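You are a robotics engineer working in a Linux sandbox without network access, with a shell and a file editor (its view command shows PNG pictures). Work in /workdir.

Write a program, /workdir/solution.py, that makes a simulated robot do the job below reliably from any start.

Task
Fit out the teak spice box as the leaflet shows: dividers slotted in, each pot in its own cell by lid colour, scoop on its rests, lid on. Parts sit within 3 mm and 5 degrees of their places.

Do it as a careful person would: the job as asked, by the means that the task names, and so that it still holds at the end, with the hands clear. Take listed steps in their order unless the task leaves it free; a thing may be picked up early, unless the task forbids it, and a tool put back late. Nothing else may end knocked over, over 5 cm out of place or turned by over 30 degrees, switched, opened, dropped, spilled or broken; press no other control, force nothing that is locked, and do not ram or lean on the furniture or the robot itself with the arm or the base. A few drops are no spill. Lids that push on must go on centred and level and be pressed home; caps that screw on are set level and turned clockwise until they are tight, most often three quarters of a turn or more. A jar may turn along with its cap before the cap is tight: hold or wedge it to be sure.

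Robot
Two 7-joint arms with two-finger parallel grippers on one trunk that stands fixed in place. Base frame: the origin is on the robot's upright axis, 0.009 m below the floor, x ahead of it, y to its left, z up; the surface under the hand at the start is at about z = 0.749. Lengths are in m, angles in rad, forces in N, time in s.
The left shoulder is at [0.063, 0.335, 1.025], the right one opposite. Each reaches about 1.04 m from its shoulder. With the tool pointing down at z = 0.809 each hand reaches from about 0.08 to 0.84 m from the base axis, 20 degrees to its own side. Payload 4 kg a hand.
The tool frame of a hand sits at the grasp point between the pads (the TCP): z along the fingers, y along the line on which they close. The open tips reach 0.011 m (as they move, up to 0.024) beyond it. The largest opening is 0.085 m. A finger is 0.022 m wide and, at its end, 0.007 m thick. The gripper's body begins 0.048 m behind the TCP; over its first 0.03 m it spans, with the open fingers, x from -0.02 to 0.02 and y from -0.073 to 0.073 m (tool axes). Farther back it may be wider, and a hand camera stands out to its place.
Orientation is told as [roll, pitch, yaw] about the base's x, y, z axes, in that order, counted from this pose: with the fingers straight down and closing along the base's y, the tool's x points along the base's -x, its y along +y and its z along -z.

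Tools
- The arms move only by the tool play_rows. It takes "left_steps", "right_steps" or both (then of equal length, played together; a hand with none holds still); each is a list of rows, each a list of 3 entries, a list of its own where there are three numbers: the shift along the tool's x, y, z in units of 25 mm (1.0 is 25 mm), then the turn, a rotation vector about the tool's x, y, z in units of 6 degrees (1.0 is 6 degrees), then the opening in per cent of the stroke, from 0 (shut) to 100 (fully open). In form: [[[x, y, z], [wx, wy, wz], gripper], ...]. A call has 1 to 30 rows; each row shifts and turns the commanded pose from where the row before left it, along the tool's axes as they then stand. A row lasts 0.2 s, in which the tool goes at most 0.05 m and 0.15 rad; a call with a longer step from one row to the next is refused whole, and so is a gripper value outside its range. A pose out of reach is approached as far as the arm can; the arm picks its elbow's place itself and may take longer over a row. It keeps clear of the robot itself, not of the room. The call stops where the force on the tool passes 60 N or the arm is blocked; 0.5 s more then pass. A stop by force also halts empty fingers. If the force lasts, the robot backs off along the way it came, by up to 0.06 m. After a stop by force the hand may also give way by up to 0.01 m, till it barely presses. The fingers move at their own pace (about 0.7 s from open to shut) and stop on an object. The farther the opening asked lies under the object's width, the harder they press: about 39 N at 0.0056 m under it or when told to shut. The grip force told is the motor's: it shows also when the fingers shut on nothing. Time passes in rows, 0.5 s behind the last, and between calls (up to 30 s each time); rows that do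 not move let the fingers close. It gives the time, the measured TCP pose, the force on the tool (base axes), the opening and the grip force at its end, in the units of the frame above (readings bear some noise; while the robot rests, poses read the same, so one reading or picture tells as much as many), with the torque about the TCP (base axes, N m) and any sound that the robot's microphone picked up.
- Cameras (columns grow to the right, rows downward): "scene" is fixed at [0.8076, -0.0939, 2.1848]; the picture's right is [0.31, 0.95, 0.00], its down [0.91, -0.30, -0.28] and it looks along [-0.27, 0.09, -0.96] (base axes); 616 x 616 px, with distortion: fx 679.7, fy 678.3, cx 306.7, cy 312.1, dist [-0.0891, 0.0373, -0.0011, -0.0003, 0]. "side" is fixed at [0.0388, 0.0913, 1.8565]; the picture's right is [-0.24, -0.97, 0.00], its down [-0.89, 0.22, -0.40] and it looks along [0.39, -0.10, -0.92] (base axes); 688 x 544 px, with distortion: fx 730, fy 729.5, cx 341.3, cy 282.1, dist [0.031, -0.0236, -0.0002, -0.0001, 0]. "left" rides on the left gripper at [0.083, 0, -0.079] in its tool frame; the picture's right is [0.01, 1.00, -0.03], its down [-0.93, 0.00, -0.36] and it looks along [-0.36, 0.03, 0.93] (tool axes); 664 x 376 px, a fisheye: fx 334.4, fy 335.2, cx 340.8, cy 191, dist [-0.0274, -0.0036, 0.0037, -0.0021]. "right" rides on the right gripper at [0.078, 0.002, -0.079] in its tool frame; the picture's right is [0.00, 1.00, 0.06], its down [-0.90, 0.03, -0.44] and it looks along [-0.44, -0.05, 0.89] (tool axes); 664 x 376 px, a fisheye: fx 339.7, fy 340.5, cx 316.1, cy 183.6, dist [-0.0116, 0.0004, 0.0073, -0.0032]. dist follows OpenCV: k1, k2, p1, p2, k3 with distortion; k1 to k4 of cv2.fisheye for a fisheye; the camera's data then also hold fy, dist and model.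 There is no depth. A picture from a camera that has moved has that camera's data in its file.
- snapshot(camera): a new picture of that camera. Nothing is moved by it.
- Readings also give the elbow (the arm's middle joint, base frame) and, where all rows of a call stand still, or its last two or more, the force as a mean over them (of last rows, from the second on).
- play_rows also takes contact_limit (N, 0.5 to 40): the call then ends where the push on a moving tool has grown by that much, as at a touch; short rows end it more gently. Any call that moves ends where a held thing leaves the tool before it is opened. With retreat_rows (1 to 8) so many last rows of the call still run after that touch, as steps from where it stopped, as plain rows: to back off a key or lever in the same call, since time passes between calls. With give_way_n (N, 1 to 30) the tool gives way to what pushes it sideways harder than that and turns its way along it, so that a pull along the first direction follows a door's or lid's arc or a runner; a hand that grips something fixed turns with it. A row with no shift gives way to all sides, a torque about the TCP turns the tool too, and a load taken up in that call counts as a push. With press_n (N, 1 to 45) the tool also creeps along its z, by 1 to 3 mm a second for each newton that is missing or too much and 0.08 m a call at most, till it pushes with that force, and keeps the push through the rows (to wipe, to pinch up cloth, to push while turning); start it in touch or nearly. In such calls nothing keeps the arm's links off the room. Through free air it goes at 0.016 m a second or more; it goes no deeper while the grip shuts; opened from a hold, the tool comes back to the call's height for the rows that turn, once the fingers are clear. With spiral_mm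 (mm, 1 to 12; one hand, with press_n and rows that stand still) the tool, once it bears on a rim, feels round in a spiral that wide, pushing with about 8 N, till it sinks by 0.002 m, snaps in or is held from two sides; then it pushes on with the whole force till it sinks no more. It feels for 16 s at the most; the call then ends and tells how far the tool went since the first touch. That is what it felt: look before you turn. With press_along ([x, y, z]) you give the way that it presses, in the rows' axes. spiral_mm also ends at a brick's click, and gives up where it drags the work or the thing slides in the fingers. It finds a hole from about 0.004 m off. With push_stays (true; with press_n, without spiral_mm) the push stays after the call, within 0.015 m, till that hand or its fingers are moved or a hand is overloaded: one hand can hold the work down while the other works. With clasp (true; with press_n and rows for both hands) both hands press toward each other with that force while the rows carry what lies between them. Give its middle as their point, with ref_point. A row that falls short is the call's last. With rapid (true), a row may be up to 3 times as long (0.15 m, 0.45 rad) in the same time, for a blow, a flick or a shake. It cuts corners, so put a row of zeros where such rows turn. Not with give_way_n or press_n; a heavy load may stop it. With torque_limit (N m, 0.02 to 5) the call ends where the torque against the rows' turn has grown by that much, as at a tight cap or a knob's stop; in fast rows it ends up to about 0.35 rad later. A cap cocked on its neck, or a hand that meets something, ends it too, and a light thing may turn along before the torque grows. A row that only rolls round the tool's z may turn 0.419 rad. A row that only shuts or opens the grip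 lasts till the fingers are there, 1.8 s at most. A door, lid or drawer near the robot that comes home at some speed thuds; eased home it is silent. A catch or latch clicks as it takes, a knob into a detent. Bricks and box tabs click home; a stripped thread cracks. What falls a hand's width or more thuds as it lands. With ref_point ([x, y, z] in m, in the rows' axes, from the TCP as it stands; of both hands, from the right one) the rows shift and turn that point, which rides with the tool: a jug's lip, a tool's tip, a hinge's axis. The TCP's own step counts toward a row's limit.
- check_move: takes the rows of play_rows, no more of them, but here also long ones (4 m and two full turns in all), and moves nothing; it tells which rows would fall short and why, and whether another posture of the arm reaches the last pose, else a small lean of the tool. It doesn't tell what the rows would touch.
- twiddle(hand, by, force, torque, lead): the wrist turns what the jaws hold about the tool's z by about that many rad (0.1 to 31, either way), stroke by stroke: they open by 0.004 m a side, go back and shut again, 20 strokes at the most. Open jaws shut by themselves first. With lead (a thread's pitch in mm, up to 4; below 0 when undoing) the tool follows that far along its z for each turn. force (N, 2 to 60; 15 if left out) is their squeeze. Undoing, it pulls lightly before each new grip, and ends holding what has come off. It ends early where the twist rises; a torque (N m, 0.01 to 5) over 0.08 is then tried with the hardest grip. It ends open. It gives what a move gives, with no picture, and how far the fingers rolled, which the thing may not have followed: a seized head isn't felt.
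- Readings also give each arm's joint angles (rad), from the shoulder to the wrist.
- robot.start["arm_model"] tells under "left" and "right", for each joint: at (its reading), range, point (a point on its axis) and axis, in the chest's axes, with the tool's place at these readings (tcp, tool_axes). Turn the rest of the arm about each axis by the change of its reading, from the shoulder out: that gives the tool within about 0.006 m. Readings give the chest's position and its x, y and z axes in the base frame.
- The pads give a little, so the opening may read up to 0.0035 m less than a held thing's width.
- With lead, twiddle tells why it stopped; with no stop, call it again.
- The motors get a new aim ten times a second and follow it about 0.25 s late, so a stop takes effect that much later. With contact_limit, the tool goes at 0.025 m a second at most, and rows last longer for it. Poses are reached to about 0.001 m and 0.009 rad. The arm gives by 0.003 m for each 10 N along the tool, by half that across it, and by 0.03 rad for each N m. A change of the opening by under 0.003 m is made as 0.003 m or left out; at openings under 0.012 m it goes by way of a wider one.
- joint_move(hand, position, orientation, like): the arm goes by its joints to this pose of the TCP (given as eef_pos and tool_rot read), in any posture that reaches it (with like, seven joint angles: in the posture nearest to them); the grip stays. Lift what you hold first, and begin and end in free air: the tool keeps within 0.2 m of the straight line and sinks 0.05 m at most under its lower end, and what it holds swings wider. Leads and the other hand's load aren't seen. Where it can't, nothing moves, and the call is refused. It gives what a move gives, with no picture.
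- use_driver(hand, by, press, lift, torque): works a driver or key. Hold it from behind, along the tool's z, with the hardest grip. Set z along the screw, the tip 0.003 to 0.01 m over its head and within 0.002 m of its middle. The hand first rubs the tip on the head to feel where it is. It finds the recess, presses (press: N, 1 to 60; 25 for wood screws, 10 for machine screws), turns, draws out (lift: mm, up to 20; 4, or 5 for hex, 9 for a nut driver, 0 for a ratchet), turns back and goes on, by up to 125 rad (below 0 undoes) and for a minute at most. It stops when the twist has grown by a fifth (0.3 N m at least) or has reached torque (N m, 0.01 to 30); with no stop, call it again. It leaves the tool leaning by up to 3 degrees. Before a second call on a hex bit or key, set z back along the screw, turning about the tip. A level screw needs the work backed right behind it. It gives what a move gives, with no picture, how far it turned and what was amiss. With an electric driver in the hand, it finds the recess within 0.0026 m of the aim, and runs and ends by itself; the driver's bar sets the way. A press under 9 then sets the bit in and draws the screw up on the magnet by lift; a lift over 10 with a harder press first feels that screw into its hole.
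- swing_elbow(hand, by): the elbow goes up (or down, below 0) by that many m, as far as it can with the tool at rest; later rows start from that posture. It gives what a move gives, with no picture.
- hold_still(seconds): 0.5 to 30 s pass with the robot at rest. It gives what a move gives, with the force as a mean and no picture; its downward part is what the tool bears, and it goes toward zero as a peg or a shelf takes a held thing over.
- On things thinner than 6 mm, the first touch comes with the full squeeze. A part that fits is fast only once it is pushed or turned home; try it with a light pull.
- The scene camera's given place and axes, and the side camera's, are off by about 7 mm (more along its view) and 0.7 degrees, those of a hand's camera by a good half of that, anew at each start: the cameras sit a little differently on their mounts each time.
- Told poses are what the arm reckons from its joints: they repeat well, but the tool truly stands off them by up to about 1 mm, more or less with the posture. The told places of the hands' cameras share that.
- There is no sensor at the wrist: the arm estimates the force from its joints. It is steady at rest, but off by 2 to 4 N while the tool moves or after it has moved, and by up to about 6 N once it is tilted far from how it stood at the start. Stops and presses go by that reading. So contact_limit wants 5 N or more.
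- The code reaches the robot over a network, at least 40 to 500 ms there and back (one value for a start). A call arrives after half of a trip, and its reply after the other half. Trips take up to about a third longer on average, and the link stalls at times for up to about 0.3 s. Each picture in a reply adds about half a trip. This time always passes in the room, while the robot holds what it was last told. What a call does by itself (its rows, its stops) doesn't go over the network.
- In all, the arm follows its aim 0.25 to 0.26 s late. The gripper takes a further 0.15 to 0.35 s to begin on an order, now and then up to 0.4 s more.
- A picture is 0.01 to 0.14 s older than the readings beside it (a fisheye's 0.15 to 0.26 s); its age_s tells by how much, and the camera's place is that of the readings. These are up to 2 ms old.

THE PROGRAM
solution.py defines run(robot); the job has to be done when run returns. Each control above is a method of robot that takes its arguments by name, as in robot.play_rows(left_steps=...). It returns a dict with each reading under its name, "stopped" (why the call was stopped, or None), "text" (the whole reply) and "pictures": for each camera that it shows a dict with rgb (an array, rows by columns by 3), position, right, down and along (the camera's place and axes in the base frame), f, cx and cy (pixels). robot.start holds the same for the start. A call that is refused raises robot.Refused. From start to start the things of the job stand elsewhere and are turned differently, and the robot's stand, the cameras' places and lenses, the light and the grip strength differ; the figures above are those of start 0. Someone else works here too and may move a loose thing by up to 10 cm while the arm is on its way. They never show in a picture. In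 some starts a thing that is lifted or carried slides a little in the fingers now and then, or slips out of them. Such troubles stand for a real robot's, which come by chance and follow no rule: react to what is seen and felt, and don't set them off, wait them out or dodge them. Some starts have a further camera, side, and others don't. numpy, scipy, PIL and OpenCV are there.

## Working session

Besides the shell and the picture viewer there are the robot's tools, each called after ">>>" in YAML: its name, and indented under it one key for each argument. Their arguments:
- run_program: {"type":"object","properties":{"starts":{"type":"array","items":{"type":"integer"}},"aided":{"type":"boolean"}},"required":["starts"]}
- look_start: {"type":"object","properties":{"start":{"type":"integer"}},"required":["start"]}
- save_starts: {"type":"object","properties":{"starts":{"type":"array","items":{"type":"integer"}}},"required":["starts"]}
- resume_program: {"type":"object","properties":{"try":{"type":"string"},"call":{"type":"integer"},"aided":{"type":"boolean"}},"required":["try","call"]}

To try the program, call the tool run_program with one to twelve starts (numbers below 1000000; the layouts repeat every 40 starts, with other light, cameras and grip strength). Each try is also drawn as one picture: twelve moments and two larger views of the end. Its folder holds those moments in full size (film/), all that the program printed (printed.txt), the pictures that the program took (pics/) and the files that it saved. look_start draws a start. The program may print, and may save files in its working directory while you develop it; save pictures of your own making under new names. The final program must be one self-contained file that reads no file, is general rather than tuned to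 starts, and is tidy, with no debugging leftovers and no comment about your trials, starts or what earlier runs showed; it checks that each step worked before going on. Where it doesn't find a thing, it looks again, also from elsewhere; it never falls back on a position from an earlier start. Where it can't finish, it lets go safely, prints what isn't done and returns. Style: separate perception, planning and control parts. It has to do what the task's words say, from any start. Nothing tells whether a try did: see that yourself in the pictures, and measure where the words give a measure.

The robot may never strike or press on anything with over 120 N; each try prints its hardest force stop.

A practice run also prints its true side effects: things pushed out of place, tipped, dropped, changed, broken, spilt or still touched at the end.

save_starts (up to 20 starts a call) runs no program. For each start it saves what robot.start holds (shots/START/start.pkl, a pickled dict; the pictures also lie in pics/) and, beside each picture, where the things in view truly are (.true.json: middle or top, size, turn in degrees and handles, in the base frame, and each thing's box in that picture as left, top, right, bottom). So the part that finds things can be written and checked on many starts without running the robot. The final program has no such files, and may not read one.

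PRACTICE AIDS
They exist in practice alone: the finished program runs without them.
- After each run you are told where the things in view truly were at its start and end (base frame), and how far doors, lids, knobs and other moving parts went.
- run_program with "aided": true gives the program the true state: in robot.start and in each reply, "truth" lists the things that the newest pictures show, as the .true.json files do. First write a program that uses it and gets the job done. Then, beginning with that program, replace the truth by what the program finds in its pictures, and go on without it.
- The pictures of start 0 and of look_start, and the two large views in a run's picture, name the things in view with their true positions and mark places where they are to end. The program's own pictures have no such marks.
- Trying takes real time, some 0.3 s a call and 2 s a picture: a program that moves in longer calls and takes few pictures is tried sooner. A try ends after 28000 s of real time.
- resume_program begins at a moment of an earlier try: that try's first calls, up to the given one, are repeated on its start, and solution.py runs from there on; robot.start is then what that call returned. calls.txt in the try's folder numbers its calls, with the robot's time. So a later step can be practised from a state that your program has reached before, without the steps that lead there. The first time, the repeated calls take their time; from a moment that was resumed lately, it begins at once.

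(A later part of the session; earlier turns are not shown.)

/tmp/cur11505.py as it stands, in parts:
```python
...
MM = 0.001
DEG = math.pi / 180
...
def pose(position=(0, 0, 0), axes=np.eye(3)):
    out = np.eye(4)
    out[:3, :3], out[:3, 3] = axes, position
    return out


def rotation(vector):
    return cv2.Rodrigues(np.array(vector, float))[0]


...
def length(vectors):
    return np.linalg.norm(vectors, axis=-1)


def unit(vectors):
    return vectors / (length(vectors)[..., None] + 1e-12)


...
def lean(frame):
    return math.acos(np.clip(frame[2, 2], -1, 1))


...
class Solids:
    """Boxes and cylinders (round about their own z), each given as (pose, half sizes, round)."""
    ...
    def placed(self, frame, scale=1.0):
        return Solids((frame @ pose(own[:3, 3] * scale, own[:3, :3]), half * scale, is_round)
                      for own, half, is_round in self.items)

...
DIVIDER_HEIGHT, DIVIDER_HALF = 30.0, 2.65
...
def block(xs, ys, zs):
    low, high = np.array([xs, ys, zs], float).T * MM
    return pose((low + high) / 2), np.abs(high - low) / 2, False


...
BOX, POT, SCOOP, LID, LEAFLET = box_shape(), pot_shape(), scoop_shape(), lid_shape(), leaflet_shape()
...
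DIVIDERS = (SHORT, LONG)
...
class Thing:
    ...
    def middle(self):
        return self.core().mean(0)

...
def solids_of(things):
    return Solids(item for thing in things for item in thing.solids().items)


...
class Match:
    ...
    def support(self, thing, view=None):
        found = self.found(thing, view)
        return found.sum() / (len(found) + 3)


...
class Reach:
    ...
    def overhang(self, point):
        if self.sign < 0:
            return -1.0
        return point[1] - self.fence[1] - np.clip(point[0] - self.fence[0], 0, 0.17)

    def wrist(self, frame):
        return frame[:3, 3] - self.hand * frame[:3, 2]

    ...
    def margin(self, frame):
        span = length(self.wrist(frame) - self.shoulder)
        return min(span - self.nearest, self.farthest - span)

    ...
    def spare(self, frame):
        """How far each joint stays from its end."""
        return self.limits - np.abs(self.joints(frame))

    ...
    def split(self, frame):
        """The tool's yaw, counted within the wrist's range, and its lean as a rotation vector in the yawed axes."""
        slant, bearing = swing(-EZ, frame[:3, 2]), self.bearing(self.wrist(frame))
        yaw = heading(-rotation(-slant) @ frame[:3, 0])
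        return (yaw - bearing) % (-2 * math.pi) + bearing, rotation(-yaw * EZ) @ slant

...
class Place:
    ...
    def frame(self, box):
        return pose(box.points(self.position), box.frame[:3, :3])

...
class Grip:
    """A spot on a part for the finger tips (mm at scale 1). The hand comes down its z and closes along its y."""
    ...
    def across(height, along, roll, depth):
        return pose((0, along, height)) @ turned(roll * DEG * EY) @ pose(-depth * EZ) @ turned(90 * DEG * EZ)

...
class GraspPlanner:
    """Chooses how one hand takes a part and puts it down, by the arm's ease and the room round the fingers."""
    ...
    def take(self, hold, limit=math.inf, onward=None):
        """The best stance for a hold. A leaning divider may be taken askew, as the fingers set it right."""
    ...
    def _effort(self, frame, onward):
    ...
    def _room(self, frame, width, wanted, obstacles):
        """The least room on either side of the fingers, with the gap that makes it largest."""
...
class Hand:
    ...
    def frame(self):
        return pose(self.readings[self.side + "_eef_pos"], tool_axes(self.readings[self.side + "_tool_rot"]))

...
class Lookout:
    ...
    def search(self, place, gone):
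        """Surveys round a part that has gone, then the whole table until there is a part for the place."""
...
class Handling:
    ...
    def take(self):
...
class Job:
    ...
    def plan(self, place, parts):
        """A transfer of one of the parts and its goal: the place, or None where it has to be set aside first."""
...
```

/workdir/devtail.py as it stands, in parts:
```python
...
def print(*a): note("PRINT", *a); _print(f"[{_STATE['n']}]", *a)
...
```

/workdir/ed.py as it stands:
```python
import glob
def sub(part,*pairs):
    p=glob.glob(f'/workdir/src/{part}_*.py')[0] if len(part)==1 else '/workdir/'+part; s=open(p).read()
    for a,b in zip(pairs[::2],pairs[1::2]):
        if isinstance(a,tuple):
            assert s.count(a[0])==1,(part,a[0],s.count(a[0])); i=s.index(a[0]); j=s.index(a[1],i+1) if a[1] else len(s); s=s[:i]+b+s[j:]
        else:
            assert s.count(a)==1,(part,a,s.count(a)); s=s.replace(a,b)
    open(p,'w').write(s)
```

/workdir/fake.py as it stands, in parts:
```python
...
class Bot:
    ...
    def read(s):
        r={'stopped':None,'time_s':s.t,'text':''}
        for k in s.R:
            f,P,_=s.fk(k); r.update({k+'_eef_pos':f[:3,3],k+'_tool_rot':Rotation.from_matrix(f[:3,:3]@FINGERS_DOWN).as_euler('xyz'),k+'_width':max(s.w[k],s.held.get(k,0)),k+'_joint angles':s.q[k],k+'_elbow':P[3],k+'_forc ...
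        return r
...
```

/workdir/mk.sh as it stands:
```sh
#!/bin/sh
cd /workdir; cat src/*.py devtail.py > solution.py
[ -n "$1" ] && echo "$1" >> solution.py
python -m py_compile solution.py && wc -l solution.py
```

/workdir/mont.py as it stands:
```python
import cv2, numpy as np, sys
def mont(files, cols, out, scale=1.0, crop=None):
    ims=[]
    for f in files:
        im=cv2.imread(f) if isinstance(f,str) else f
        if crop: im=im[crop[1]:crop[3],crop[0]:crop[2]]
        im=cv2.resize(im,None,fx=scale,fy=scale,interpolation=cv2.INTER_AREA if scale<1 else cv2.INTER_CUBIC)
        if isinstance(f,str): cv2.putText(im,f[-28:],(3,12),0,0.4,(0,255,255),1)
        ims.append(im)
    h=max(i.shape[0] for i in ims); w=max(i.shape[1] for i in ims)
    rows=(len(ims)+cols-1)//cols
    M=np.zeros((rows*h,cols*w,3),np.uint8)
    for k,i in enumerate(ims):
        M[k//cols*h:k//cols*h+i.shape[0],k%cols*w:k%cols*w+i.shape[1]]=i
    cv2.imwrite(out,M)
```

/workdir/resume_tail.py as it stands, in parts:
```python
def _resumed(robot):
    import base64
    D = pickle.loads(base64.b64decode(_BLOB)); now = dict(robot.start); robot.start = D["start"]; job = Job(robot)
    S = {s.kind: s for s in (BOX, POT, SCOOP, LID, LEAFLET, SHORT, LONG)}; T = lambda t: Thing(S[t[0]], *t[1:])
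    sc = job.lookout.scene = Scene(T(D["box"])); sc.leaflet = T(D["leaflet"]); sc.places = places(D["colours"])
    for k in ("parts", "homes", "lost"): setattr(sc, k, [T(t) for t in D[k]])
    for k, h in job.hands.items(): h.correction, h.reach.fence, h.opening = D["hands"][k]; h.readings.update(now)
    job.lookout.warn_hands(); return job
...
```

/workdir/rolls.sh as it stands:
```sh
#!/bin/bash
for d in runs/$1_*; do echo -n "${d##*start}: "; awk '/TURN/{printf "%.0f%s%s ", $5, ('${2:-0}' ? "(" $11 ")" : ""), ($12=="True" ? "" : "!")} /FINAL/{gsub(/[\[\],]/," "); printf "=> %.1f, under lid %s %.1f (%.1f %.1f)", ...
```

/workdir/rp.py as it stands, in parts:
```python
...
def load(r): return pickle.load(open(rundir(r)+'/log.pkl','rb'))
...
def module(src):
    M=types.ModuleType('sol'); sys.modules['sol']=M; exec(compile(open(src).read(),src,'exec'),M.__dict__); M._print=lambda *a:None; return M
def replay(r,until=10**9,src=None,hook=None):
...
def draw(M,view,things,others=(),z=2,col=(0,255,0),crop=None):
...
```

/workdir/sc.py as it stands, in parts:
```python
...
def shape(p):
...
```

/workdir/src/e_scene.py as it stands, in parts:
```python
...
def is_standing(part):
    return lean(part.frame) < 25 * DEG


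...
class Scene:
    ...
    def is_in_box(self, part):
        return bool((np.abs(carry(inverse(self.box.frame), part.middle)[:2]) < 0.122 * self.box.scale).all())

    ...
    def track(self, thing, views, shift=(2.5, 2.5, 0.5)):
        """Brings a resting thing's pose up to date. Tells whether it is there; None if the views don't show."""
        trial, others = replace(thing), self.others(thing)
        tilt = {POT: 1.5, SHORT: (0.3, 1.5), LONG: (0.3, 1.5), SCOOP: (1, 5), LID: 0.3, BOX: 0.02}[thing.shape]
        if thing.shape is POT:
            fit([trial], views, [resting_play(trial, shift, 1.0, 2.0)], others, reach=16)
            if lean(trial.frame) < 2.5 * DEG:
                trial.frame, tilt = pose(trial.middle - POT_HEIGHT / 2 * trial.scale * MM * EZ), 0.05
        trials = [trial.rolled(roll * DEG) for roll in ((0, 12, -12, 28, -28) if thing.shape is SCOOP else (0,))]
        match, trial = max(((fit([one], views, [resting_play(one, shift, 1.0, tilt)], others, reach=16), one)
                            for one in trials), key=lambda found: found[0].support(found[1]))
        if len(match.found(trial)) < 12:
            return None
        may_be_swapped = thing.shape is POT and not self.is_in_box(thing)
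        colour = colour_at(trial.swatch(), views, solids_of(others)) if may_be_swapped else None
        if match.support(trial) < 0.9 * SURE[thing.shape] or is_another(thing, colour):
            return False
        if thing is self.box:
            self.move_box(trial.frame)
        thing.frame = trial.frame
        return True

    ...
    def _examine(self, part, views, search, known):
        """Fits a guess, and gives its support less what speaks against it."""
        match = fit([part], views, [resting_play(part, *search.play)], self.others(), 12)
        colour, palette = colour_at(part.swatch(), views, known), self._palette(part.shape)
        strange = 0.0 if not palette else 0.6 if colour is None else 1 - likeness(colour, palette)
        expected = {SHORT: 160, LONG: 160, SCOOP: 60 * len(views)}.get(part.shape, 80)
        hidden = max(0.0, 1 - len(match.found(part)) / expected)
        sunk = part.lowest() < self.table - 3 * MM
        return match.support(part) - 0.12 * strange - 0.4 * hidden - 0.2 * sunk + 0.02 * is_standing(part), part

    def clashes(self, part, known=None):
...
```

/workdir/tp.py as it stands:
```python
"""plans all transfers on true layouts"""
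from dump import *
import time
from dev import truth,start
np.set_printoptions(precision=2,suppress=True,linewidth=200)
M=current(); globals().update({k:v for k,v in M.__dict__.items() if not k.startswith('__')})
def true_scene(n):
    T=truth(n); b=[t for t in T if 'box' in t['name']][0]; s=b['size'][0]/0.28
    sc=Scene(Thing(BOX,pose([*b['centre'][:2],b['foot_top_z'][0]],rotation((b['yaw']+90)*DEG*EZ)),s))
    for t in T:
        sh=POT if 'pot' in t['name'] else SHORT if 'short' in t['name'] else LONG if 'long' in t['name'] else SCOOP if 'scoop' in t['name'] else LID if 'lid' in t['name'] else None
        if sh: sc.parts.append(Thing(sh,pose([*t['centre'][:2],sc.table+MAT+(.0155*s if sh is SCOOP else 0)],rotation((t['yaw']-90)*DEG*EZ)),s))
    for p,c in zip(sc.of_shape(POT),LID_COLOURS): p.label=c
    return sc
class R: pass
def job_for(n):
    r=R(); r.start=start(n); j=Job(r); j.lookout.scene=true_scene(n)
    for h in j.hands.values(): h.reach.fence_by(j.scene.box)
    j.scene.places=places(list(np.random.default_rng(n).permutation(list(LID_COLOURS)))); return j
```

View /workdir/v/a.png

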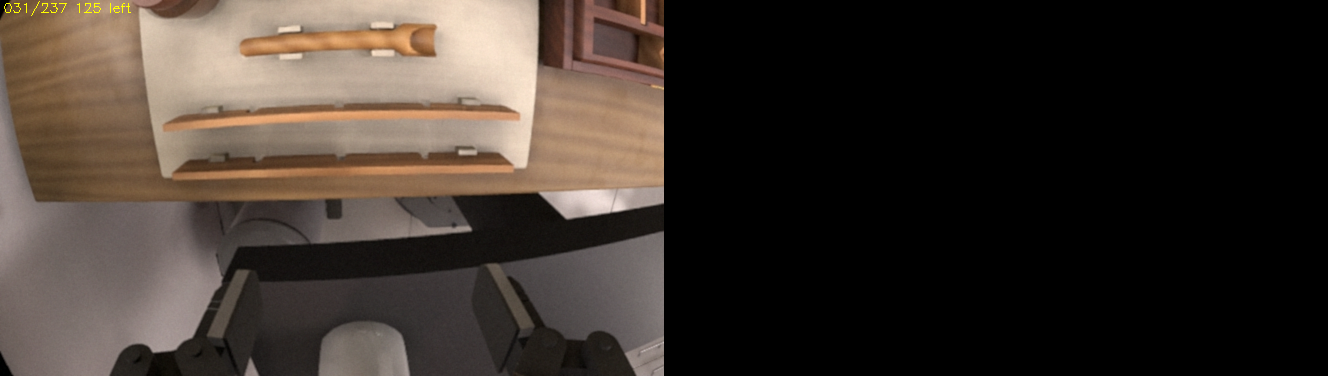

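```bash
cd /workdir && python - <<'E'
import re,glob,collections
leans=[];W=[]
for f in sorted(glob.glob('runs/0[2-3]*/notes.txt')):
    if int(f[5:8])<20 or int(f[5:8]) in (27,28,29,30): continue
    L=open(f).read().split('\n'); take=None
    for l in L:
        m=re.match(r'\[(\d+) .*add (long|short) divider.*\[ *([\d.-]+) +([\d.-]+) +([\d.-]+) *\] lean ([\d.]+)',l)
        if m and int(m[1])<70: leans.append(float(m[6]))
        if 'take cost' in l: take=l
        m=re.search(r'width ([\d.]+) of ([\d.]+) err \[(.*?)\]',l)
        if m and float(m[2])<6:
            d=float(m[1])-float(m[2]); e=[float(x) for x in m[3].split()]
            W.append(d)
            if d>0.5 or abs(e[0])+abs(e[1])>2: print(f[5:17],round(d,1),e[:3],take[:100])
import numpy as np
print(np.histogram(leans,[0,1,2,3,4,5,6,7,8,10,12,15,20,25,30,40,60,80,100,180]))
print(np.percentile(W,[0,1,50,99,100]),len(W))
E
grep "add long" runs/031_start237/notes.txt | head -2
```

```text
024_start130 1.2 [1.6, 0.59, 5.14] [201 720s] take cost 25.89: right cost 16.70 gap 2.5 yaw -93 tilt 42 hold [  0.    -9.03 -16.28] -> 
026_start173 1.7 [1.87, -0.08, 0.23] [119 328s] take cost 1.23: left cost 0.40 gap 12.0 yaw -276 tilt 18 hold [  0.   -16.19  36.09] -> l
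026_start188 2.3 [3.92, -0.63, 1.45] [119 326s] take cost 1.06: left cost 0.30 gap 6.0 yaw -273 tilt 21 hold [  0.   -17.56  37.1 ] -> le
026_start194 2.0 [2.51, 0.06, 0.75] [125 367s] take cost 0.45: right cost 0.42 gap 12.0 yaw -87 tilt 17 hold [ 0.   0.  37.1] -> right c
031_start221 2.0 [2.79, -0.6, 0.24] [149 386s] take cost 0.97: left cost 0.26 gap 12.0 yaw -275 tilt 18 hold [  0.   -17.6   37.13] -> l
031_start237 3.0 [3.83, 0.23, 0.41] [125 326s] take cost 1.10: left cost 0.34 gap 9.0 yaw -273 tilt 21 hold [  0.   -18.11  37.5 ] -> le
(array([299,   4,   1,   0,   0,   0,   0,   0,   0,   0,   0,   4,   2,
         0,   0,   0,   0,   0,   0]), array([  0,   1,   2,   3,   4,   5,   6,   7,   8,  10,  12,  15,  20,
        25,  30,  40,  60,  80, 100, 180]))
[-0.3 -0.3  0.   2.   3. ] 244
[47 131s] add long divider 0.83  [273.7 334.6 759.1] lean 22.0 x [ 0.93 -0.05 -0.37] z [ 0.37 -0.01  0.93]  None
[47 131s] add long divider 0.79  [316.9 332.4 757.9] lean 0.5 x [ 1.   -0.05 -0.01] z [0.01 0.   1.  ]  None
```

```bash
cd /workdir && grep -n "black" runs/031_start206/notes.txt | grep -v colours | cut -c1-200 | sed 's/   */ /g' | head -40
```

```text
20:[47 146s] add pot 0.80 [676.4 473.3 775.2] lean 20.3 x [ 1. -0. -0.02] z [0.02 0.35 0.94] black [83.62 84.71 79.96]
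142:[218 590s] ===== black pot
143:[221 598s] track black False pot sup 0.78 0.78/94 moved [0. 0. 0. 0. 0. 0.]
144:[221 598s] PRINT black pot: it is no longer where it was
145:[221 598s] lose pot black
159:[241 675s] add pot 0.75 [675.8 473.8 775. ] lean 19.7 x [ 0.18 -0.93 0.33] z [0.01 0.34 0.94] black [83.62 84.71 79.96]
160:[241 675s] RESULT black pot None
161:[241 675s] ===== black pot
162:[245 703s] track black False pot sup 0.77 0.77/95 moved [0. 0. 0. 0. 0. 0.]
163:[245 703s] PRINT black pot: it is no longer where it was
164:[245 703s] lose pot black
178:[261 771s] add pot 0.75 [675.8 473.5 774.7] lean 20.0 x [ 0.5 -0.81 0.29] z [0.01 0.34 0.94] black [83.62 84.71 79.96]
179:[261 771s] RESULT black pot None
180:[261 771s] ===== black pot
181:[265 797s] track black False pot sup 0.78 0.78/95 moved [0. 0. 0. 0. 0. 0.]
182:[265 797s] PRINT black pot: it is no longer where it was
183:[265 797s] lose pot black
197:[281 868s] add pot 0.74 [675.7 473.8 774.6] lean 19.6 x [ 0.17 -0.93 0.33] z [0.01 0.34 0.94] black [83.62 84.71 79.96]
198:[281 868s] RESULT black pot None
311:[473 1302s] ===== black pot
312:[476 1311s] track black False pot sup 0.80 0.80/95 moved [0. 0. 0. 0. 0. 0.]
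313:[476 1311s] PRINT black pot: it is no longer where it was
314:[476 1311s] lose pot black
321:[492 1376s] add pot 0.76 [675.8 473.8 774.8] lean 19.5 x [ 0.5 -0.82 0.28] z [0.01 0.33 0.94] black [83.62 84.71 79.96]
322:[492 1376s] RESULT black pot None
323:[492 1376s] ===== black pot
324:[496 1402s] track black False pot sup 0.79 0.79/94 moved [0. 0. 0. 0. 0. 0.]
325:[496 1402s] PRINT black pot: it is no longer where it was
326:[496 1402s] lose pot black
333:[512 1467s] add pot 0.75 [675.9 473.8 774.9] lean 19.9 x [-0.18 0.93 -0.33] z [0.01 0.34 0.94] black [83.62 84.71 79.96]
334:[512 1467s] RESULT black pot None
335:[512 1467s] ===== black pot
336:[516 1492s] track black True pot sup 0.79 0.79/95 moved [-0.37 0.09 -1.34 0.72 -0.31 0.02]
344:[536 1535s] track black True pot sup 0.56 0.49/69 0.59/92 moved [ -0.02 0.49 -1.23 0.02 -0.32 -146.29]
345:[536 1535s] track black True pot sup 0.56 0.49/69 0.59/92 moved [-0. 0. -0.01 0. -0. 0. ]
346:[536 1535s] RESULT black pot [ 0.22 0.56 -0.81 -0.12 -0.02 0. ]
360:[542 1554s] track black True pot sup 0.66 0.62/93 0.67/79 moved [-0.13 0.11 0.88 0.03 0.02 0.05]
```

```bash
cd /workdir && cat src/d_fit.py | sed -n 1,140p; sed -n 292,316p src/e_scene.py; cat > t1.py <<'E'
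from rp import *
M=replay('031/237',126)
F=[f for f in M._FITS if f[1].shape is M.LONG]
ims=[]
for n,t,V,O,s in F: print(n,np.round(t.middle*1000,1),round(M.lean(t.frame)/M.DEG,1),round(s,2),len(V))
bad=[f for f in F if M.lean(f[1].frame)>.2]
for n,t,V,O,s in (bad[0],bad[-1]):
    for v in V: ims.append(draw(M,v,[t],O,3,crop=(660,300)))
mont(ims,2,'v/a.png')
E
python t1.py
```

```text
# ======================================================================================
# Perception: laying the shapes' edges on the edges in pictures
# ======================================================================================

class Play:
    """A freedom that things or views share: spreads of shift and turn (in own axes, about a pivot) and of size."""

    def __init__(self, members, shift, turn, size=0.0, pivot=np.eye(4)):
        self.members, self.pivot, self.used = members, pivot, np.zeros(7)
        self.spread = np.r_[np.broadcast_to(shift, 3) * MM, np.broadcast_to(turn, 3) * DEG, size]

    def slopes(self, member, points, pull):
        if member not in self.members:
            return np.zeros((len(points), 7))
        pivot = member.frame @ self.pivot
        arm, pull = carry(inverse(pivot), points), pull @ pivot[:3, :3]
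        return np.c_[pull, np.cross(arm, pull), (arm * pull).sum(1)] * self.spread

    def use(self, change):
        self.used += change
        step = change * self.spread
        for member in self.members:
            member.frame = member.frame @ self.pivot @ nudged(pose(), step) @ inverse(self.pivot)
            if step[6]:
                member.scale *= 1 + step[6]


def visible_edges(thing, view, others):
    edges = thing.shape.edges_from(carry(inverse(thing.frame), view.eye) / thing.scale) * thing.scale
    points, extents = carry(thing.frame, edges[:, :3]), edges[:, 3:] @ thing.frame[:3, :3].T
    seen = view.sees(points, others) & ~thing.solids().hide(view.eye, points, -0.3 * MM)
    seen &= length(np.cross(unit(extents), unit(points - view.eye))) > 0.15
    return points[seen], extents[seen]


class Trace:
    """For each visible piece of a thing's edges, the picture's edges beside it: offsets in pixels and strengths."""

    PEAKS = 8

    def __init__(self, thing, view, points, extents, plays, reach):
        self.thing, self.view, self.points, self.extents = thing, view, points, extents
        centres = view.pixels(points)
        alongs = view.pixels(points + extents) - centres
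        normals = unit(alongs)[:, ::-1] * [1, -1]
        pull = ((view.pixels(points + 1e-5 * np.eye(3)[:, None]) - centres) * normals).sum(-1).T / 1e-5
        self.slopes = np.hstack([play.slopes(thing, points, pull) - play.slopes(view, points, pull) for play in plays])
        self.offsets, self.strengths = self._peaks(centres, alongs, normals, reach)
        gaps = centres[None] - centres[:, None]
        across = np.abs((gaps * normals[:, None]).sum(-1))
        distinct = length(np.cross(points[None] - points[:, None], unit(extents)[:, None])) > 1.5 * MM
        crowded = (np.abs(normals @ normals.T) > 0.95) & (length(gaps) < 14) & (across < 3.5) & distinct
        self.blur = np.where(crowded.any(1), 2.0, 1.0)

    def _peaks(self, centres, alongs, normals, reach):
        steps = np.arange(-reach - 2, reach + 2.1, 0.5)
        strip = steps[:, None, None] * normals[:, None, None] + np.linspace(-1, 1, 5)[:, None] * alongs[:, None, None]
        profile = self.view.colours(centres[:, None, None] + strip, cv2.INTER_CUBIC).mean(2)
        contrast, slope = (2 * length(gaussian_filter1d(levels, 1.2, axis=1, order=1))
                           for levels in (profile, np.abs(profile) ** 1.5))     # edges blur partly in linear light
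        before, here, after = slope[:, :-2], slope[:, 1:-1], slope[:, 2:]
        offsets = steps[1:-1] + np.clip(0.25 * (before - after) / np.minimum(before - 2 * here + after, -1e-6), -1, 1)
        strengths = ((here >= before) & (here > after)) * (contrast ** 2 / (contrast ** 2 + 3 * contrast + 16))[:, 1:-1]
        strengths[:, :2] = strengths[:, -2:] = 0
        best = np.argsort(-strengths, 1)[:, :self.PEAKS]
        return np.take_along_axis(offsets, best, 1), np.take_along_axis(strengths, best, 1)


class Match:
    """The traces of things in views as one linear problem in the plays."""

    WORTH = 2.0     # of a piece of edge that is found, against the use of the plays

    def __init__(self, things, views, plays, others, reach):
        self.plays, self.traces = plays, []
        for thing, view in itertools.product(things, views):
            in_the_way = solids_of(other for other in {*things, *others} if other is not thing)
            points, extents = visible_edges(thing, view, in_the_way)
            if len(points):
                self.traces.append(Trace(thing, view, points, extents, plays, reach))
        self.used = np.concatenate([play.used for play in plays])
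        self.change = np.zeros(len(self.used))
        if self.traces:
            self.slopes, self.offsets, self.strengths, self.blur = (
                np.concatenate([getattr(trace, name) for trace in self.traces]).astype(np.float32)
                for name in ("slopes", "offsets", "strengths", "blur"))

    @staticmethod
    def _agreement(trace, changes, width):
        misses = trace.offsets - (changes.astype(np.float32) @ trace.slopes.T)[..., None]
        return trace.strengths * np.exp(-0.5 * np.minimum((misses / (width * trace.blur[:, None])) ** 2, 50))

    def _score(self, changes, width):
        found = self._agreement(self, changes, width).max(-1) / self.blur
        return self.WORTH * found.sum(-1) - 0.5 * ((changes + self.used) ** 2).sum(-1)

    def _improved(self, changes, width):
        agreement = self._agreement(self, changes, width)
        aims = self.offsets[np.arange(len(self.offsets)), agreement.argmax(-1)]
        weighted = self.slopes.T * (self.WORTH * agreement.max(-1) / (width * self.blur) ** 2)[:, None].astype(float)
        self.information = weighted @ self.slopes + np.eye(len(self.used))
        return np.linalg.solve(self.information, weighted @ aims[..., None] - self.used[:, None])[..., 0]

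    def solve(self, widths, guesses=0):
        if not self.traces:
            return
        changes = np.vstack([self.change, np.random.default_rng(0).normal(0, 1.1, (guesses, len(self.used)))])
        for width in widths:
            kept = min(40, (2 * len(changes) + 1) // 3)
            changes = self._improved(changes[np.argsort(-self._score(changes, width))[:kept]], width)
        self.change = changes[self._score(changes, widths[-1]).argmax()]
        for play, change in zip(self.plays, self.change.reshape(-1, 7)):
            play.use(change)

    def found(self, thing, view=None):
        """How well each visible piece of the thing's edges is found, from 0 to 1."""
        return np.concatenate([[]] + [self._agreement(trace, self.change, 0.8).max(-1) for trace in self.traces
                                      if trace.thing is thing and view in (None, trace.view)])

    def support(self, thing, view=None):
        found = self.found(thing, view)
        return found.sum() / (len(found) + 3)


def fit(things, views, plays, others=(), reach=12):
    """Uses the plays so that the things' edges, now up to reach pixels off, lie on those in the views."""
    while reach > 3:
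        widths = np.geomspace(max(2.0, reach / 6), max(1.0, reach / 20), 7)
        Match(things, views, plays, others, reach).solve(widths, guesses=600)
        reach = 10 if reach > 20 else 3
    for widths in ((1.5, 1.2, 1.0, 0.8), (0.8, 0.7, 0.6, 0.6)):
        match = Match(things, views, plays, others, 3)
        match.solve(widths)
    return match


def outline(thing):
    """The edges by which a thing is sought from above, as points from its middle and extents."""
        """What on the chart may be a missing part of the shape, the likeliest first: a list of (merit, part)."""
        known, wanted, tried, found = solids_of(self.others()), self.missing()[shape], [], []
        for _, part in sorted(self._guesses(chart, shape, search), key=lambda guess: -guess[0]):
            alike = sum(length(part.middle - middle) < 20 * MM and abs(lean(part.frame) - angle) < 15 * DEG
                        for middle, angle in tried)
            if len(tried) < wanted + search.tries and alike < 3 and not self.clashes(part, known):
                tried.append((part.middle, lean(part.frame)))
                found += [self._examine(part.rolled(roll * DEG), chart.views, search, known) for roll in search.sides]
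        found.sort(key=lambda item: -item[0])
        rolls = {POT: (0,), LID: (0,), SCOOP: range(0, 360, 24)}.get(shape, (0, 20, -20))
        for (_, part), roll in itertools.product(found[:wanted + search.tries // 10], rolls):
            found.append(self._examine(part.rolled(roll * DEG), chart.views, search, known))
        return sorted(found, key=lambda item: -item[0])

    def _palette(self, shape):
        """The colours that a missing part of the shape may have, as far as they are known."""
        lost = self.lost if len(self.lost) == self.missing().get(POT) else []
        return {LID: (), POT: sum(map(shades, lost), ())}.get(shape, (LIGHT_WOOD,))

    def _guesses(self, chart, shape, search):
        for rests in search.rests:
            for part in rests.poses(Thing(shape, pose(), self.box.scale), self.table):
                turns = [0] if shape is POT and math.sin(lean(part.frame)) < 0.1 else search.turns * DEG
                yield from chart.sweep(part, turns, KIT[shape] + 5, APART[shape], self._palette(shape))

47 [316.9 332.4 757.9] 0.5 0.77 4
47 [279.2 334.4 757.9] 0.4 0.79 4
47 [282.2 396.5 757.2] 0.9 0.64 4
47 [275.8 272.2 758.1] 0.4 0.61 4
47 [287.  458.  758.9] 0.8 0.48 4
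47 [320.1 394.6 757.8] 0.5 0.63 4
47 [279.2 334.4 757.9] 0.4 0.79 4
47 [273.7 334.6 759.1] 22.0 0.81 4
47 [280.5 334.1 756.2] 7.8 0.59 4
47 [316.9 332.4 757.9] 0.5 0.77 4
47 [312.7 332.7 758.5] 16.5 0.74 4
47 [319.3 332.4 757.1] 9.7 0.55 4
125 [273.9 335.1 759.2] 21.5 0.83 1
```

View /workdir/v/a.png

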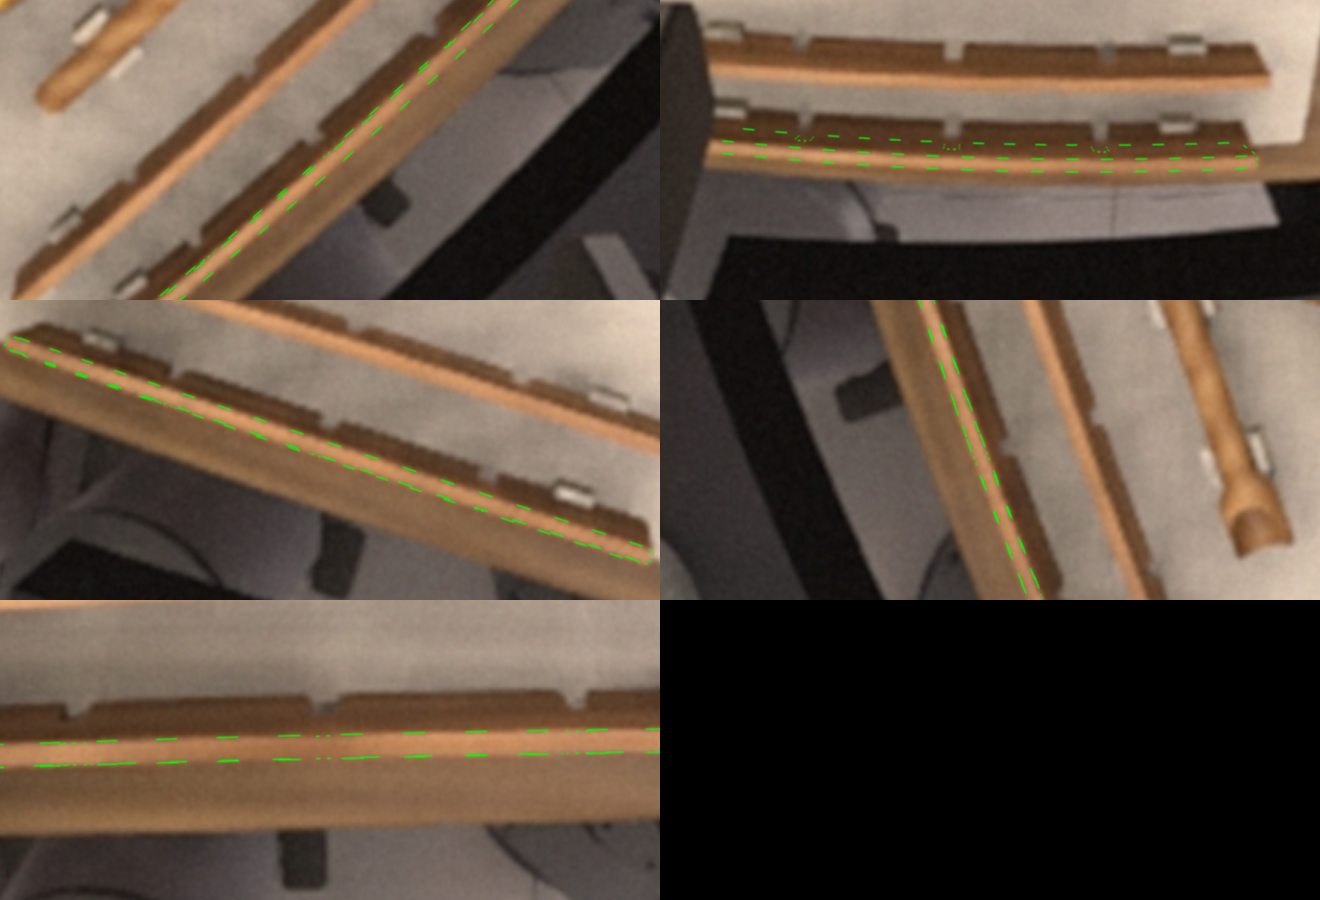

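```bash
cd /workdir && python - <<'E'
from ed import sub
sub('e', """        return match.support(part) - 0.12 * strange - 0.4 * hidden - 0.2 * sunk + 0.02 * is_standing(part), part
""", """        tipping = part.shape in DIVIDERS and 4 * DEG < lean(part.frame) < 35 * DEG
        doubts = 0.12 * strange + 0.4 * hidden + 0.2 * sunk + 0.09 * tipping - 0.02 * is_standing(part)
        return match.support(part) - doubts, part
""",
"""        may_be_swapped = thing.shape is POT and not self.is_in_box(thing)
""", """        has_moved = length((trial.middle - thing.middle)[:2]) > 3 * MM
        may_be_swapped = thing.shape is POT and has_moved and not self.is_in_box(thing)
""")
E
cat mkstate.py; cat resume_tail.py; python mkstate.py 031/237 194; ls states
```

```text
"""python mkstate.py RUN call: the program's knowledge at that call, as a snippet for resumed practice runs"""
import sys,base64
from rp import *
r,n=sys.argv[1],int(sys.argv[2]); M=replay(r,n); j=M.job; sc=j.scene; st=dict(load(r)[0]); st.pop('truth',None)
st['pictures']={k:{a:b for a,b in p.items() if a!='rgb'} for k,p in st['pictures'].items()}
T=lambda t:(t.shape.kind,t.frame,t.scale,t.colour,t.label)
D=dict(start=st,box=T(sc.box),leaflet=T(sc.leaflet),colours=[p.label for p in sc.places if p.label],**{k:[T(t) for t in getattr(sc,k)] for k in('parts','homes','lost')},
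       hands={k:(h.correction,h.reach.fence,h.opening) for k,h in j.hands.items()})
open(f'states/{r.replace("/","_")}_{n}.py','w').write('_BLOB = %r\n'%base64.b64encode(pickle.dumps(D)).decode())
def _resumed(robot):
    import base64
    D = pickle.loads(base64.b64decode(_BLOB)); now = dict(robot.start); robot.start = D["start"]; job = Job(robot)
    S = {s.kind: s for s in (BOX, POT, SCOOP, LID, LEAFLET, SHORT, LONG)}; T = lambda t: Thing(S[t[0]], *t[1:])
    sc = job.lookout.scene = Scene(T(D["box"])); sc.leaflet = T(D["leaflet"]); sc.places = places(D["colours"])
    for k in ("parts", "homes", "lost"): setattr(sc, k, [T(t) for t in D[k]])
    for k, h in job.hands.items(): h.correction, h.reach.fence, h.opening = D["hands"][k]; h.readings.update(now)
    job.lookout.warn_hands(); return job
def _run(robot):
    job = _resumed(robot)
    try:
        while job.pending(): job.attempt(job.next_place())
    except Mishap as m: print(m)
    job.finish()
026_180_558.py
026_193_453.py
031_237_194.py
```

```bash
cd /workdir && grep -n "tipping\|has_moved" src/e_scene.py && cat > st.py <<'E'
"""load a saved state with the current source"""
from rp import *
def state(name):
    src=''.join(open(f).read() for f in sorted(glob.glob('/workdir/src/*.py')))+'\nimport pickle\n'+open(f'/workdir/states/{name}.py').read()+open('/workdir/resume_tail.py').read()
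    open('/tmp/st_src.py','w').write(src); M=module('/tmp/st_src.py')
    r,s,n=name.split('_'); L=load(f'{r}/{s}')[1]; now={}
    for _,_,c in L[:int(n)]:
        if not isinstance(c,str): now.update({k:v for k,v in c.items() if k!='pictures'})
    job=M._resumed(types.SimpleNamespace(start=now)); return M,job
E
cat > t2.py <<'E'
from st import *
import time
np.set_printoptions(precision=3,suppress=True)
M,job=state('031_237_194'); sc=job.scene
print([(p.shape.kind,p.middle.round(3)) for p in sc.parts if p.shape is not M.POT], sc.table)
part=M.Thing(M.LONG,M.pose(),sc.box.scale)
z=M.unit(np.array([-1,0.03,0.]));x=np.array([0,0,1.]); part.frame=M.pose(np.zeros(3),np.c_[x,np.cross(z,x),z]); part.frame=M.pose(np.array([.2823,.3217,.7563])-part.middle)@part.frame
sc.parts.append(part)
for side,h in job.hands.items():
    P=M.GraspPlanner(sc,part,side,h.reach); print(side,h.reach.fence)
    for hold in P.holds:
        f=part.frame@hold.frame
        if hold.width>.02 and f[2,2]<-.5 and abs(hold.frame[0,3])<.019:
            r=h.reach; print(f[:3,3],round(r.split(f)[0]/M.DEG),'eff',round(P._effort(f,None),2),'margin',round(r.margin(f),3),'over',round(r.overhang(r.wrist(f)),3),r.spare(f).min().round(2),np.round(P._room(f,hold.width,.006,P.obstacles),4))
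place=[p for p in sc.places if p.title=='front long divider'][0]
t=time.time()
try: T,g=job.plan(place,[part]); print(T.cost,g)
except M.Mishap as e: print(e)
print(time.time()-t)
E
python t2.py | head -70
```

```text
243:        has_moved = length((trial.middle - thing.middle)[:2]) > 3 * MM
244:        may_be_swapped = thing.shape is POT and has_moved and not self.is_in_box(thing)
326:        tipping = part.shape in DIVIDERS and 4 * DEG < lean(part.frame) < 35 * DEG
327:        doubts = 0.12 * strange + 0.4 * hidden + 0.2 * sunk + 0.09 * tipping - 0.02 * is_standing(part)
[('lid', array([ 0.486, -0.3  ,  0.79 ])), ('short divider', array([0.483, 0.082, 0.761])), ('short divider', array([0.48, 0.02, 0.76])), ('short divider', array([ 0.475, -0.043,  0.76 ])), ('long divider', array([0.511, 0.019, 0.759])), ('scoop', array([0.347, 0.32 , 0.758]))] 0.7343203129873693
right [0.272 0.407]
[0.282 0.322 0.775] -272 eff inf margin 0.03 over -1.0 0.2 [0.012 0.012]
[0.282 0.322 0.775] -92 eff inf margin 0.03 over -1.0 0.78 [0.012 0.012]
[0.283 0.332 0.775] -272 eff inf margin 0.02 over -1.0 0.2 [0.012 0.012]
[0.283 0.332 0.775] -92 eff inf margin 0.02 over -1.0 0.73 [0.012 0.012]
[0.282 0.312 0.775] -272 eff inf margin 0.039 over -1.0 0.21 [0.012 0.012]
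[0.282 0.312 0.775] -92 eff inf margin 0.039 over -1.0 0.82 [0.012 0.012]
[0.283 0.34  0.775] -272 eff inf margin 0.012 over -1.0 0.2 [0.012 0.012]
[0.283 0.34  0.775] -92 eff inf margin 0.012 over -1.0 0.69 [0.012 0.012]
[0.282 0.304 0.775] -272 eff inf margin 0.047 over -1.0 0.21 [0.012 0.012]
[0.282 0.304 0.775] -92 eff inf margin 0.047 over -1.0 0.85 [0.012 0.012]
[0.283 0.343 0.775] -272 eff inf margin 0.01 over -1.0 0.2 [0.012 0.012]
[0.283 0.343 0.775] -92 eff inf margin 0.01 over -1.0 0.67 [0.012 0.012]
[0.282 0.301 0.775] -272 eff inf margin 0.05 over -1.0 0.21 [0.012 0.012]
[0.282 0.301 0.775] -92 eff inf margin 0.05 over -1.0 0.86 [0.012 0.012]
[0.283 0.353 0.775] -272 eff inf margin -0.0 over -1.0 0.19 [0.012 0.012]
[0.283 0.353 0.775] -92 eff inf margin -0.0 over -1.0 0.6 [0.012 0.012]
[0.281 0.291 0.775] -272 eff inf margin 0.059 over -1.0 0.22 [0.012 0.012]
[0.281 0.291 0.775] -92 eff inf margin 0.059 over -1.0 0.9 [0.012 0.012]
[0.284 0.37  0.775] -272 eff inf margin -0.016 over -1.0 0.19 [0.012 0.012]
[0.284 0.37  0.775] -92 eff inf margin -0.016 over -1.0 0.6 [0.012 0.012]
[0.281 0.273 0.775] -272 eff inf margin 0.076 over -1.0 0.23 [0.006 0.012]
[0.281 0.273 0.775] -92 eff inf margin 0.076 over -1.0 0.96 [0.006 0.012]
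left [0.272 0.407]
[0.282 0.322 0.775] -272 eff inf margin -0.024 over -0.096 0.04 [0.012 0.012]
[0.282 0.322 0.775] -92 eff inf margin -0.024 over -0.096 0.04 [0.012 0.012]
[0.283 0.332 0.775] -272 eff inf margin -0.025 over -0.086 0.04 [0.012 0.012]
[0.283 0.332 0.775] -92 eff inf margin -0.025 over -0.086 0.04 [0.012 0.012]
[0.282 0.312 0.775] -272 eff inf margin -0.024 over -0.105 0.04 [0.012 0.012]
[0.282 0.312 0.775] -92 eff inf margin -0.024 over -0.105 0.04 [0.012 0.012]
[0.283 0.34  0.775] -272 eff inf margin -0.024 over -0.078 0.04 [0.012 0.012]
[0.283 0.34  0.775] -92 eff inf margin -0.024 over -0.078 0.04 [0.012 0.012]
[0.282 0.304 0.775] -272 eff inf margin -0.023 over -0.113 0.04 [0.012 0.012]
[0.282 0.304 0.775] -92 eff inf margin -0.023 over -0.113 0.04 [0.012 0.012]
[0.283 0.343 0.775] -272 eff inf margin -0.024 over -0.075 0.04 [0.012 0.012]
[0.283 0.343 0.775] -92 eff inf margin -0.024 over -0.075 0.04 [0.012 0.012]
[0.282 0.301 0.775] -272 eff inf margin -0.023 over -0.116 0.04 [0.012 0.012]
[0.282 0.301 0.775] -92 eff inf margin -0.023 over -0.116 0.04 [0.012 0.012]
[0.283 0.353 0.775] -272 eff inf margin -0.023 over -0.065 0.04 [0.012 0.012]
[0.283 0.353 0.775] -92 eff inf margin -0.023 over -0.065 0.04 [0.012 0.012]
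[0.281 0.291 0.775] -272 eff inf margin -0.021 over -0.126 0.04 [0.012 0.012]
[0.281 0.291 0.775] -92 eff inf margin -0.021 over -0.126 0.04 [0.012 0.012]
[0.284 0.37  0.775] -272 eff inf margin -0.021 over -0.049 0.04 [0.012 0.012]
[0.284 0.37  0.775] -92 eff inf margin -0.021 over -0.049 0.04 [0.012 0.012]
[0.281 0.273 0.775] -272 eff inf margin -0.018 over -0.142 0.04 [0.006 0.012]
[0.281 0.273 0.775] -92 eff inf margin -0.018 over -0.142 0.04 [0.006 0.012]
there is no way to take it
15.928359270095825
```

```bash
cd /workdir && python - <<'E'
from ed import sub
sub('g', """    by_edges = [Grip((along / 30) ** 2 + (5 - depth) / 2, across(15, along, roll, depth), DIVIDER_HEIGHT, 0)
                for along, roll, depth in itertools.product(alongs, (90, 270), (5, 2.5, 1.5))]
""", """    by_edges = [Grip((along / 30) ** 2 + (5 - depth) / 2 + tilt / 15,
                     across(15, along, roll, depth), DIVIDER_HEIGHT, tilt)
                for along, roll, depth, tilt in itertools.product(alongs, (90, 270), (5, 2.5, 1.5), (0, 30))]
""")
E
cat > t2.py <<'E'
from st import *
import time
np.set_printoptions(precision=3,suppress=True)
M,job=state('031_237_194'); sc=job.scene
place=[p for p in sc.places if p.title=='front long divider'][0]
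for mid,yaw in (((.2823,.3217,.7563),0),((.2823,.3217,.745),0),((.26,.32,.737),0),((.3,.47,.737),0),((.33,.53,.737),40),((.36,.55,.737),90),((.25,-.3,.745),0),((.28,0,.737),0)):
    part=M.Thing(M.LONG,M.pose(),sc.box.scale)
    z=M.rotation(yaw*M.DEG*M.EZ)@M.unit(np.array([-1,0.03,0.]));x=np.array([0,0,1.]); part.frame=M.pose(np.zeros(3),np.c_[x,np.cross(z,x),z]); part.frame=M.pose(np.array(mid)-part.middle)@part.frame
    sc.parts.append(part); t=time.time()
    try:
        T,g=job.plan(place,[part]); print(mid,yaw,round(T.cost,2),bool(g),[(s.side,round(s.cost,2),round(M.length(job.hands[s.side].reach.split(s.frame)[1])/M.DEG),(s.hold.frame[:3,3]*1e3).round()) for s in (T.take,T.put)],end=' ')
    except M.Mishap as e: print(mid,yaw,e,end=' ')
    print(round(time.time()-t)); sc.parts.remove(part)
E
python t2.py
```

```text
(0.2823, 0.3217, 0.7563) 0 7.67 True [('right', np.float64(0.24), 30, array([ 20., -27.,  15.])), ('left', np.float64(0.08), 0, array([ 0., 18., 37.]))] 25
(0.2823, 0.3217, 0.745) 0 9.47 True [('right', np.float64(0.28), 30, array([ 23., -27.,  15.])), ('left', np.float64(0.08), 0, array([ 0., 18., 37.]))] 25
(0.26, 0.32, 0.737) 0 10.0 True [('right', np.float64(0.81), 30, array([ 23., -27.,  15.])), ('left', np.float64(0.08), 0, array([ 0., 18., 37.]))] 24
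(0.3, 0.47, 0.737) 0 11.5 True [('left', np.float64(2.46), 10, array([22., 15., 15.])), ('right', np.float64(0.25), 30, array([ -0., -27.,  38.]))] 19
(0.33, 0.53, 0.737) 40 8.65 True [('left', np.float64(0.53), 0, array([ 21., -48.,  15.])), ('right', np.float64(0.06), 0, array([ 0., 18., 37.]))] 20
(0.36, 0.55, 0.737) 90 8.2 True [('left', np.float64(0.06), 10, array([ 22., -13.,  15.])), ('right', np.float64(0.1), 10, array([ 0., 24., 39.]))] 19
(0.25, -0.3, 0.745) 0 9.31 True [('left', np.float64(0.15), 30, array([23., 27., 15.])), ('right', np.float64(0.06), 0, array([  0., -18.,  37.]))] 27
(0.28, 0, 0.737) 0 6.38 True [('left', np.float64(0.04), 0, array([ 21., -10.,  15.])), ('right', np.float64(0.16), 20, array([ 0., 27., 39.]))] 31
```

```bash
cd /workdir && cat src/*.py devtail.py states/031_237_194.py resume_tail.py > solution.py && python -m py_compile solution.py && ./rolls.sh 031
```

```text
200: -14 -5 => 1.1, under lid True 2.7 (-1.0 -0.2)
201: -8 => -1.4, under lid True -2.0 (0.8 1.5)
202: => -3.2, under lid True -4.2 (0.3 -1.2)
206: => -2.4, under lid True -0.7 (0.4 -0.1)
219: => 2.2, under lid True 0.7 (0.3 0.9)
221: 79 64 56 43 37 31 20 9 => 0.8, under lid True 1.3 (0.1 -0.5)
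222: -9 => 1.2, under lid True 2.4 (-0.0 -0.2)
226: -6 => -0.4, under lid True -0.4 (-0.1 1.0)
229: -14 => -0.5, under lid True 1.6 (-0.1 1.4)
237: 
238: 10 => 0.4, under lid True -1.3 (-0.0 0.3)
239: -10 => -2.2, under lid True -1.5 (0.0 1.0)
```

>>> resume_program:
  try: "031_start237"
  call: 194

```text
start 237: the program ran to its end; ended at 1803 s after 478 calls; force stops 0; side effects: none; picture: runs/032_start237/film.png
truly, at the start (base frame, m): teak spice box middle [0.464, 0.02, 0.757], turned -93.0 degrees; short divider middle [0.263, -0.293, 0.758], turned 88.0 degrees; short divider middle [0.301, -0.294, 0.758], turned 88.0 degrees; short divider middle [0.331, -0.305, 0.758], turned 83.0 degrees; long divider middle [0.28, 0.335, 0.758], turned -93.0 degrees; long divider middle [0.317, 0.333, 0.758], turned 87.0 degrees; turmeric pot middle [0.428, 0.363, 0.775], turned -2.0 degrees; pepper pot middle [0.519, 0.38, 0.775], turned -125.0 degrees; chilli pot middle [0.611, 0.363, 0.775], turned 36.0 degrees; salt pot middle [0.449, 0.29, 0.775], turned -117.0 degrees; cardamom pot middle [0.516, 0.272, 0.775], turned -117.0 degrees; urad dal pot middle [0.426, 0.213, 0.775], turned 112.0 degrees; cloves pot middle [0.596, 0.211, 0.775], turned 115.0 degrees; toor dal pot middle [0.609, 0.427, 0.775], turned 82.0 degrees; cumin pot middle [0.423, 0.43, 0.775], turned 1.0 degrees; hing pot middle [0.514, 0.185, 0.775], turned 110.0 degrees
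truly, at the end (base frame, m): teak spice box middle [0.464, 0.02, 0.757], turned -93.0 degrees; short divider middle [0.483, 0.081, 0.76], turned 177.0 degrees; short divider middle [0.48, 0.018, 0.76], turned -3.0 degrees; short divider middle [0.477, -0.044, 0.76], turned -3.0 degrees; long divider middle [0.511, 0.016, 0.76], turned -93.0 degrees; long divider middle [0.45, 0.02, 0.76], turned -93.0 degrees; turmeric pot middle [0.547, 0.109, 0.777], turned -24.0 degrees; pepper pot middle [0.545, 0.046, 0.777], turned -160.0 degrees; chilli pot middle [0.541, -0.016, 0.777], turned 35.0 degrees; salt pot middle [0.538, -0.078, 0.777], turned -105.0 degrees; cardamom pot middle [0.485, 0.111, 0.777], turned -133.0 degrees; urad dal pot middle [0.482, 0.05, 0.777], turned 94.0 degrees; cloves pot middle [0.479, -0.013, 0.777], turned 98.0 degrees; toor dal pot middle [0.475, -0.075, 0.777], turned 35.0 degrees; cumin pot middle [0.422, 0.116, 0.777], turned -28.0 degrees; hing pot middle [0.42, 0.053, 0.777], turned 109.0 degrees
[0] front long divider: it was not found
[478] the spice box is fitted out
[478] real 1480 cpu 240 elbow (0.372, 63)
```

```bash
cd /workdir && python - <<'E'
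import re,glob,os
n=0;sl=0
for f in sorted(glob.glob('runs/0*/notes.txt')):
    if int(f[5:8]) in (27,28,29,30,32) or int(f[5:8])<12: continue
    T=open(f).read(); m=re.search(r'calibrate \[ *([\d.-]+) +([\d.-]+) +([\d.-]+) *\] [\d.-]+ ([\d.]+)',T)
    if not m: continue
    bx,by,bz,s=map(float,m.groups()); n+=1
    k=len(re.findall(r'PRINT \w+ pot: it is not between',T)); sl+=k
    P=[]
    for m in re.finditer(r'add pot [\d.]+ .*?\[ *([\d.-]+) +([\d.-]+) +([\d.-]+) *\] lean ([\d.]+)',T):
        x,y,z,l=map(float,m.groups())
        if l>40: P.append((round(x-bx),round(y-by),round(z-bz)))
    P=[p for i,p in enumerate(P) if not any(abs(p[0]-q[0])+abs(p[1]-q[1])<8 for q in P[:i])]
    nf=len(re.findall(r'pot: it was not found',T)); done='fitted out' in T
    if P or nf: print(f[5:17],s,'slips',k,P,'notfound',nf,done)
print(n,sl)
E
```

```text
012_start21/ 0.9764 slips 1 [] notfound 1 False
024_start149 0.8872 slips 1 [(-92, 279, 33)] notfound 0 False
025_start149 0.8868 slips 1 [(-6, 276, 32)] notfound 0 True
025_start175 0.9134 slips 4 [(86, 194, 33), (18, 164, 31), (-118, 351, 32)] notfound 0 False
026_start173 0.8992 slips 2 [(-35, 217, 31), (-31, 289, 32)] notfound 0 True
026_start175 0.9141 slips 2 [] notfound 3 False
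026_start187 0.9796 slips 1 [(59, 441, 34)] notfound 0 True
031_start237 1.006 slips 0 [(-28, 335, 35)] notfound 0 False
89 28
```

```bash
cd /workdir && python - <<'E'
from ed import sub
sub('e', '''        """The leaflet, and the wall that runs along the table's left edge."""
''', '''        """The leaflet, and the wall that runs along the table's left edge with its window sill."""
''', '''        return wall + solids_of(filter(None, [self.leaflet]))
''', '''        sill = Solids([block((-2000, 2000), (-15, 100), (110, 135))]).placed(pose((0, self.left_edge, self.table)))
        return wall + sill + solids_of(filter(None, [self.leaflet]))
''')
sub('g', "self.frame(box)), 2.5, 3.5", "self.frame(box)), 2.5, 3")
E
./mk.sh && timeout 500 python fake.py 2 6 2>&1 | tail
```

```text
2430 solution.py
2 [ 0.46 -0.  ] t851 jm5 cpu75 pot5:leafletl15@184
6 [0.58 0.02] t805 jm4 cpu47 start:rack59@3
```

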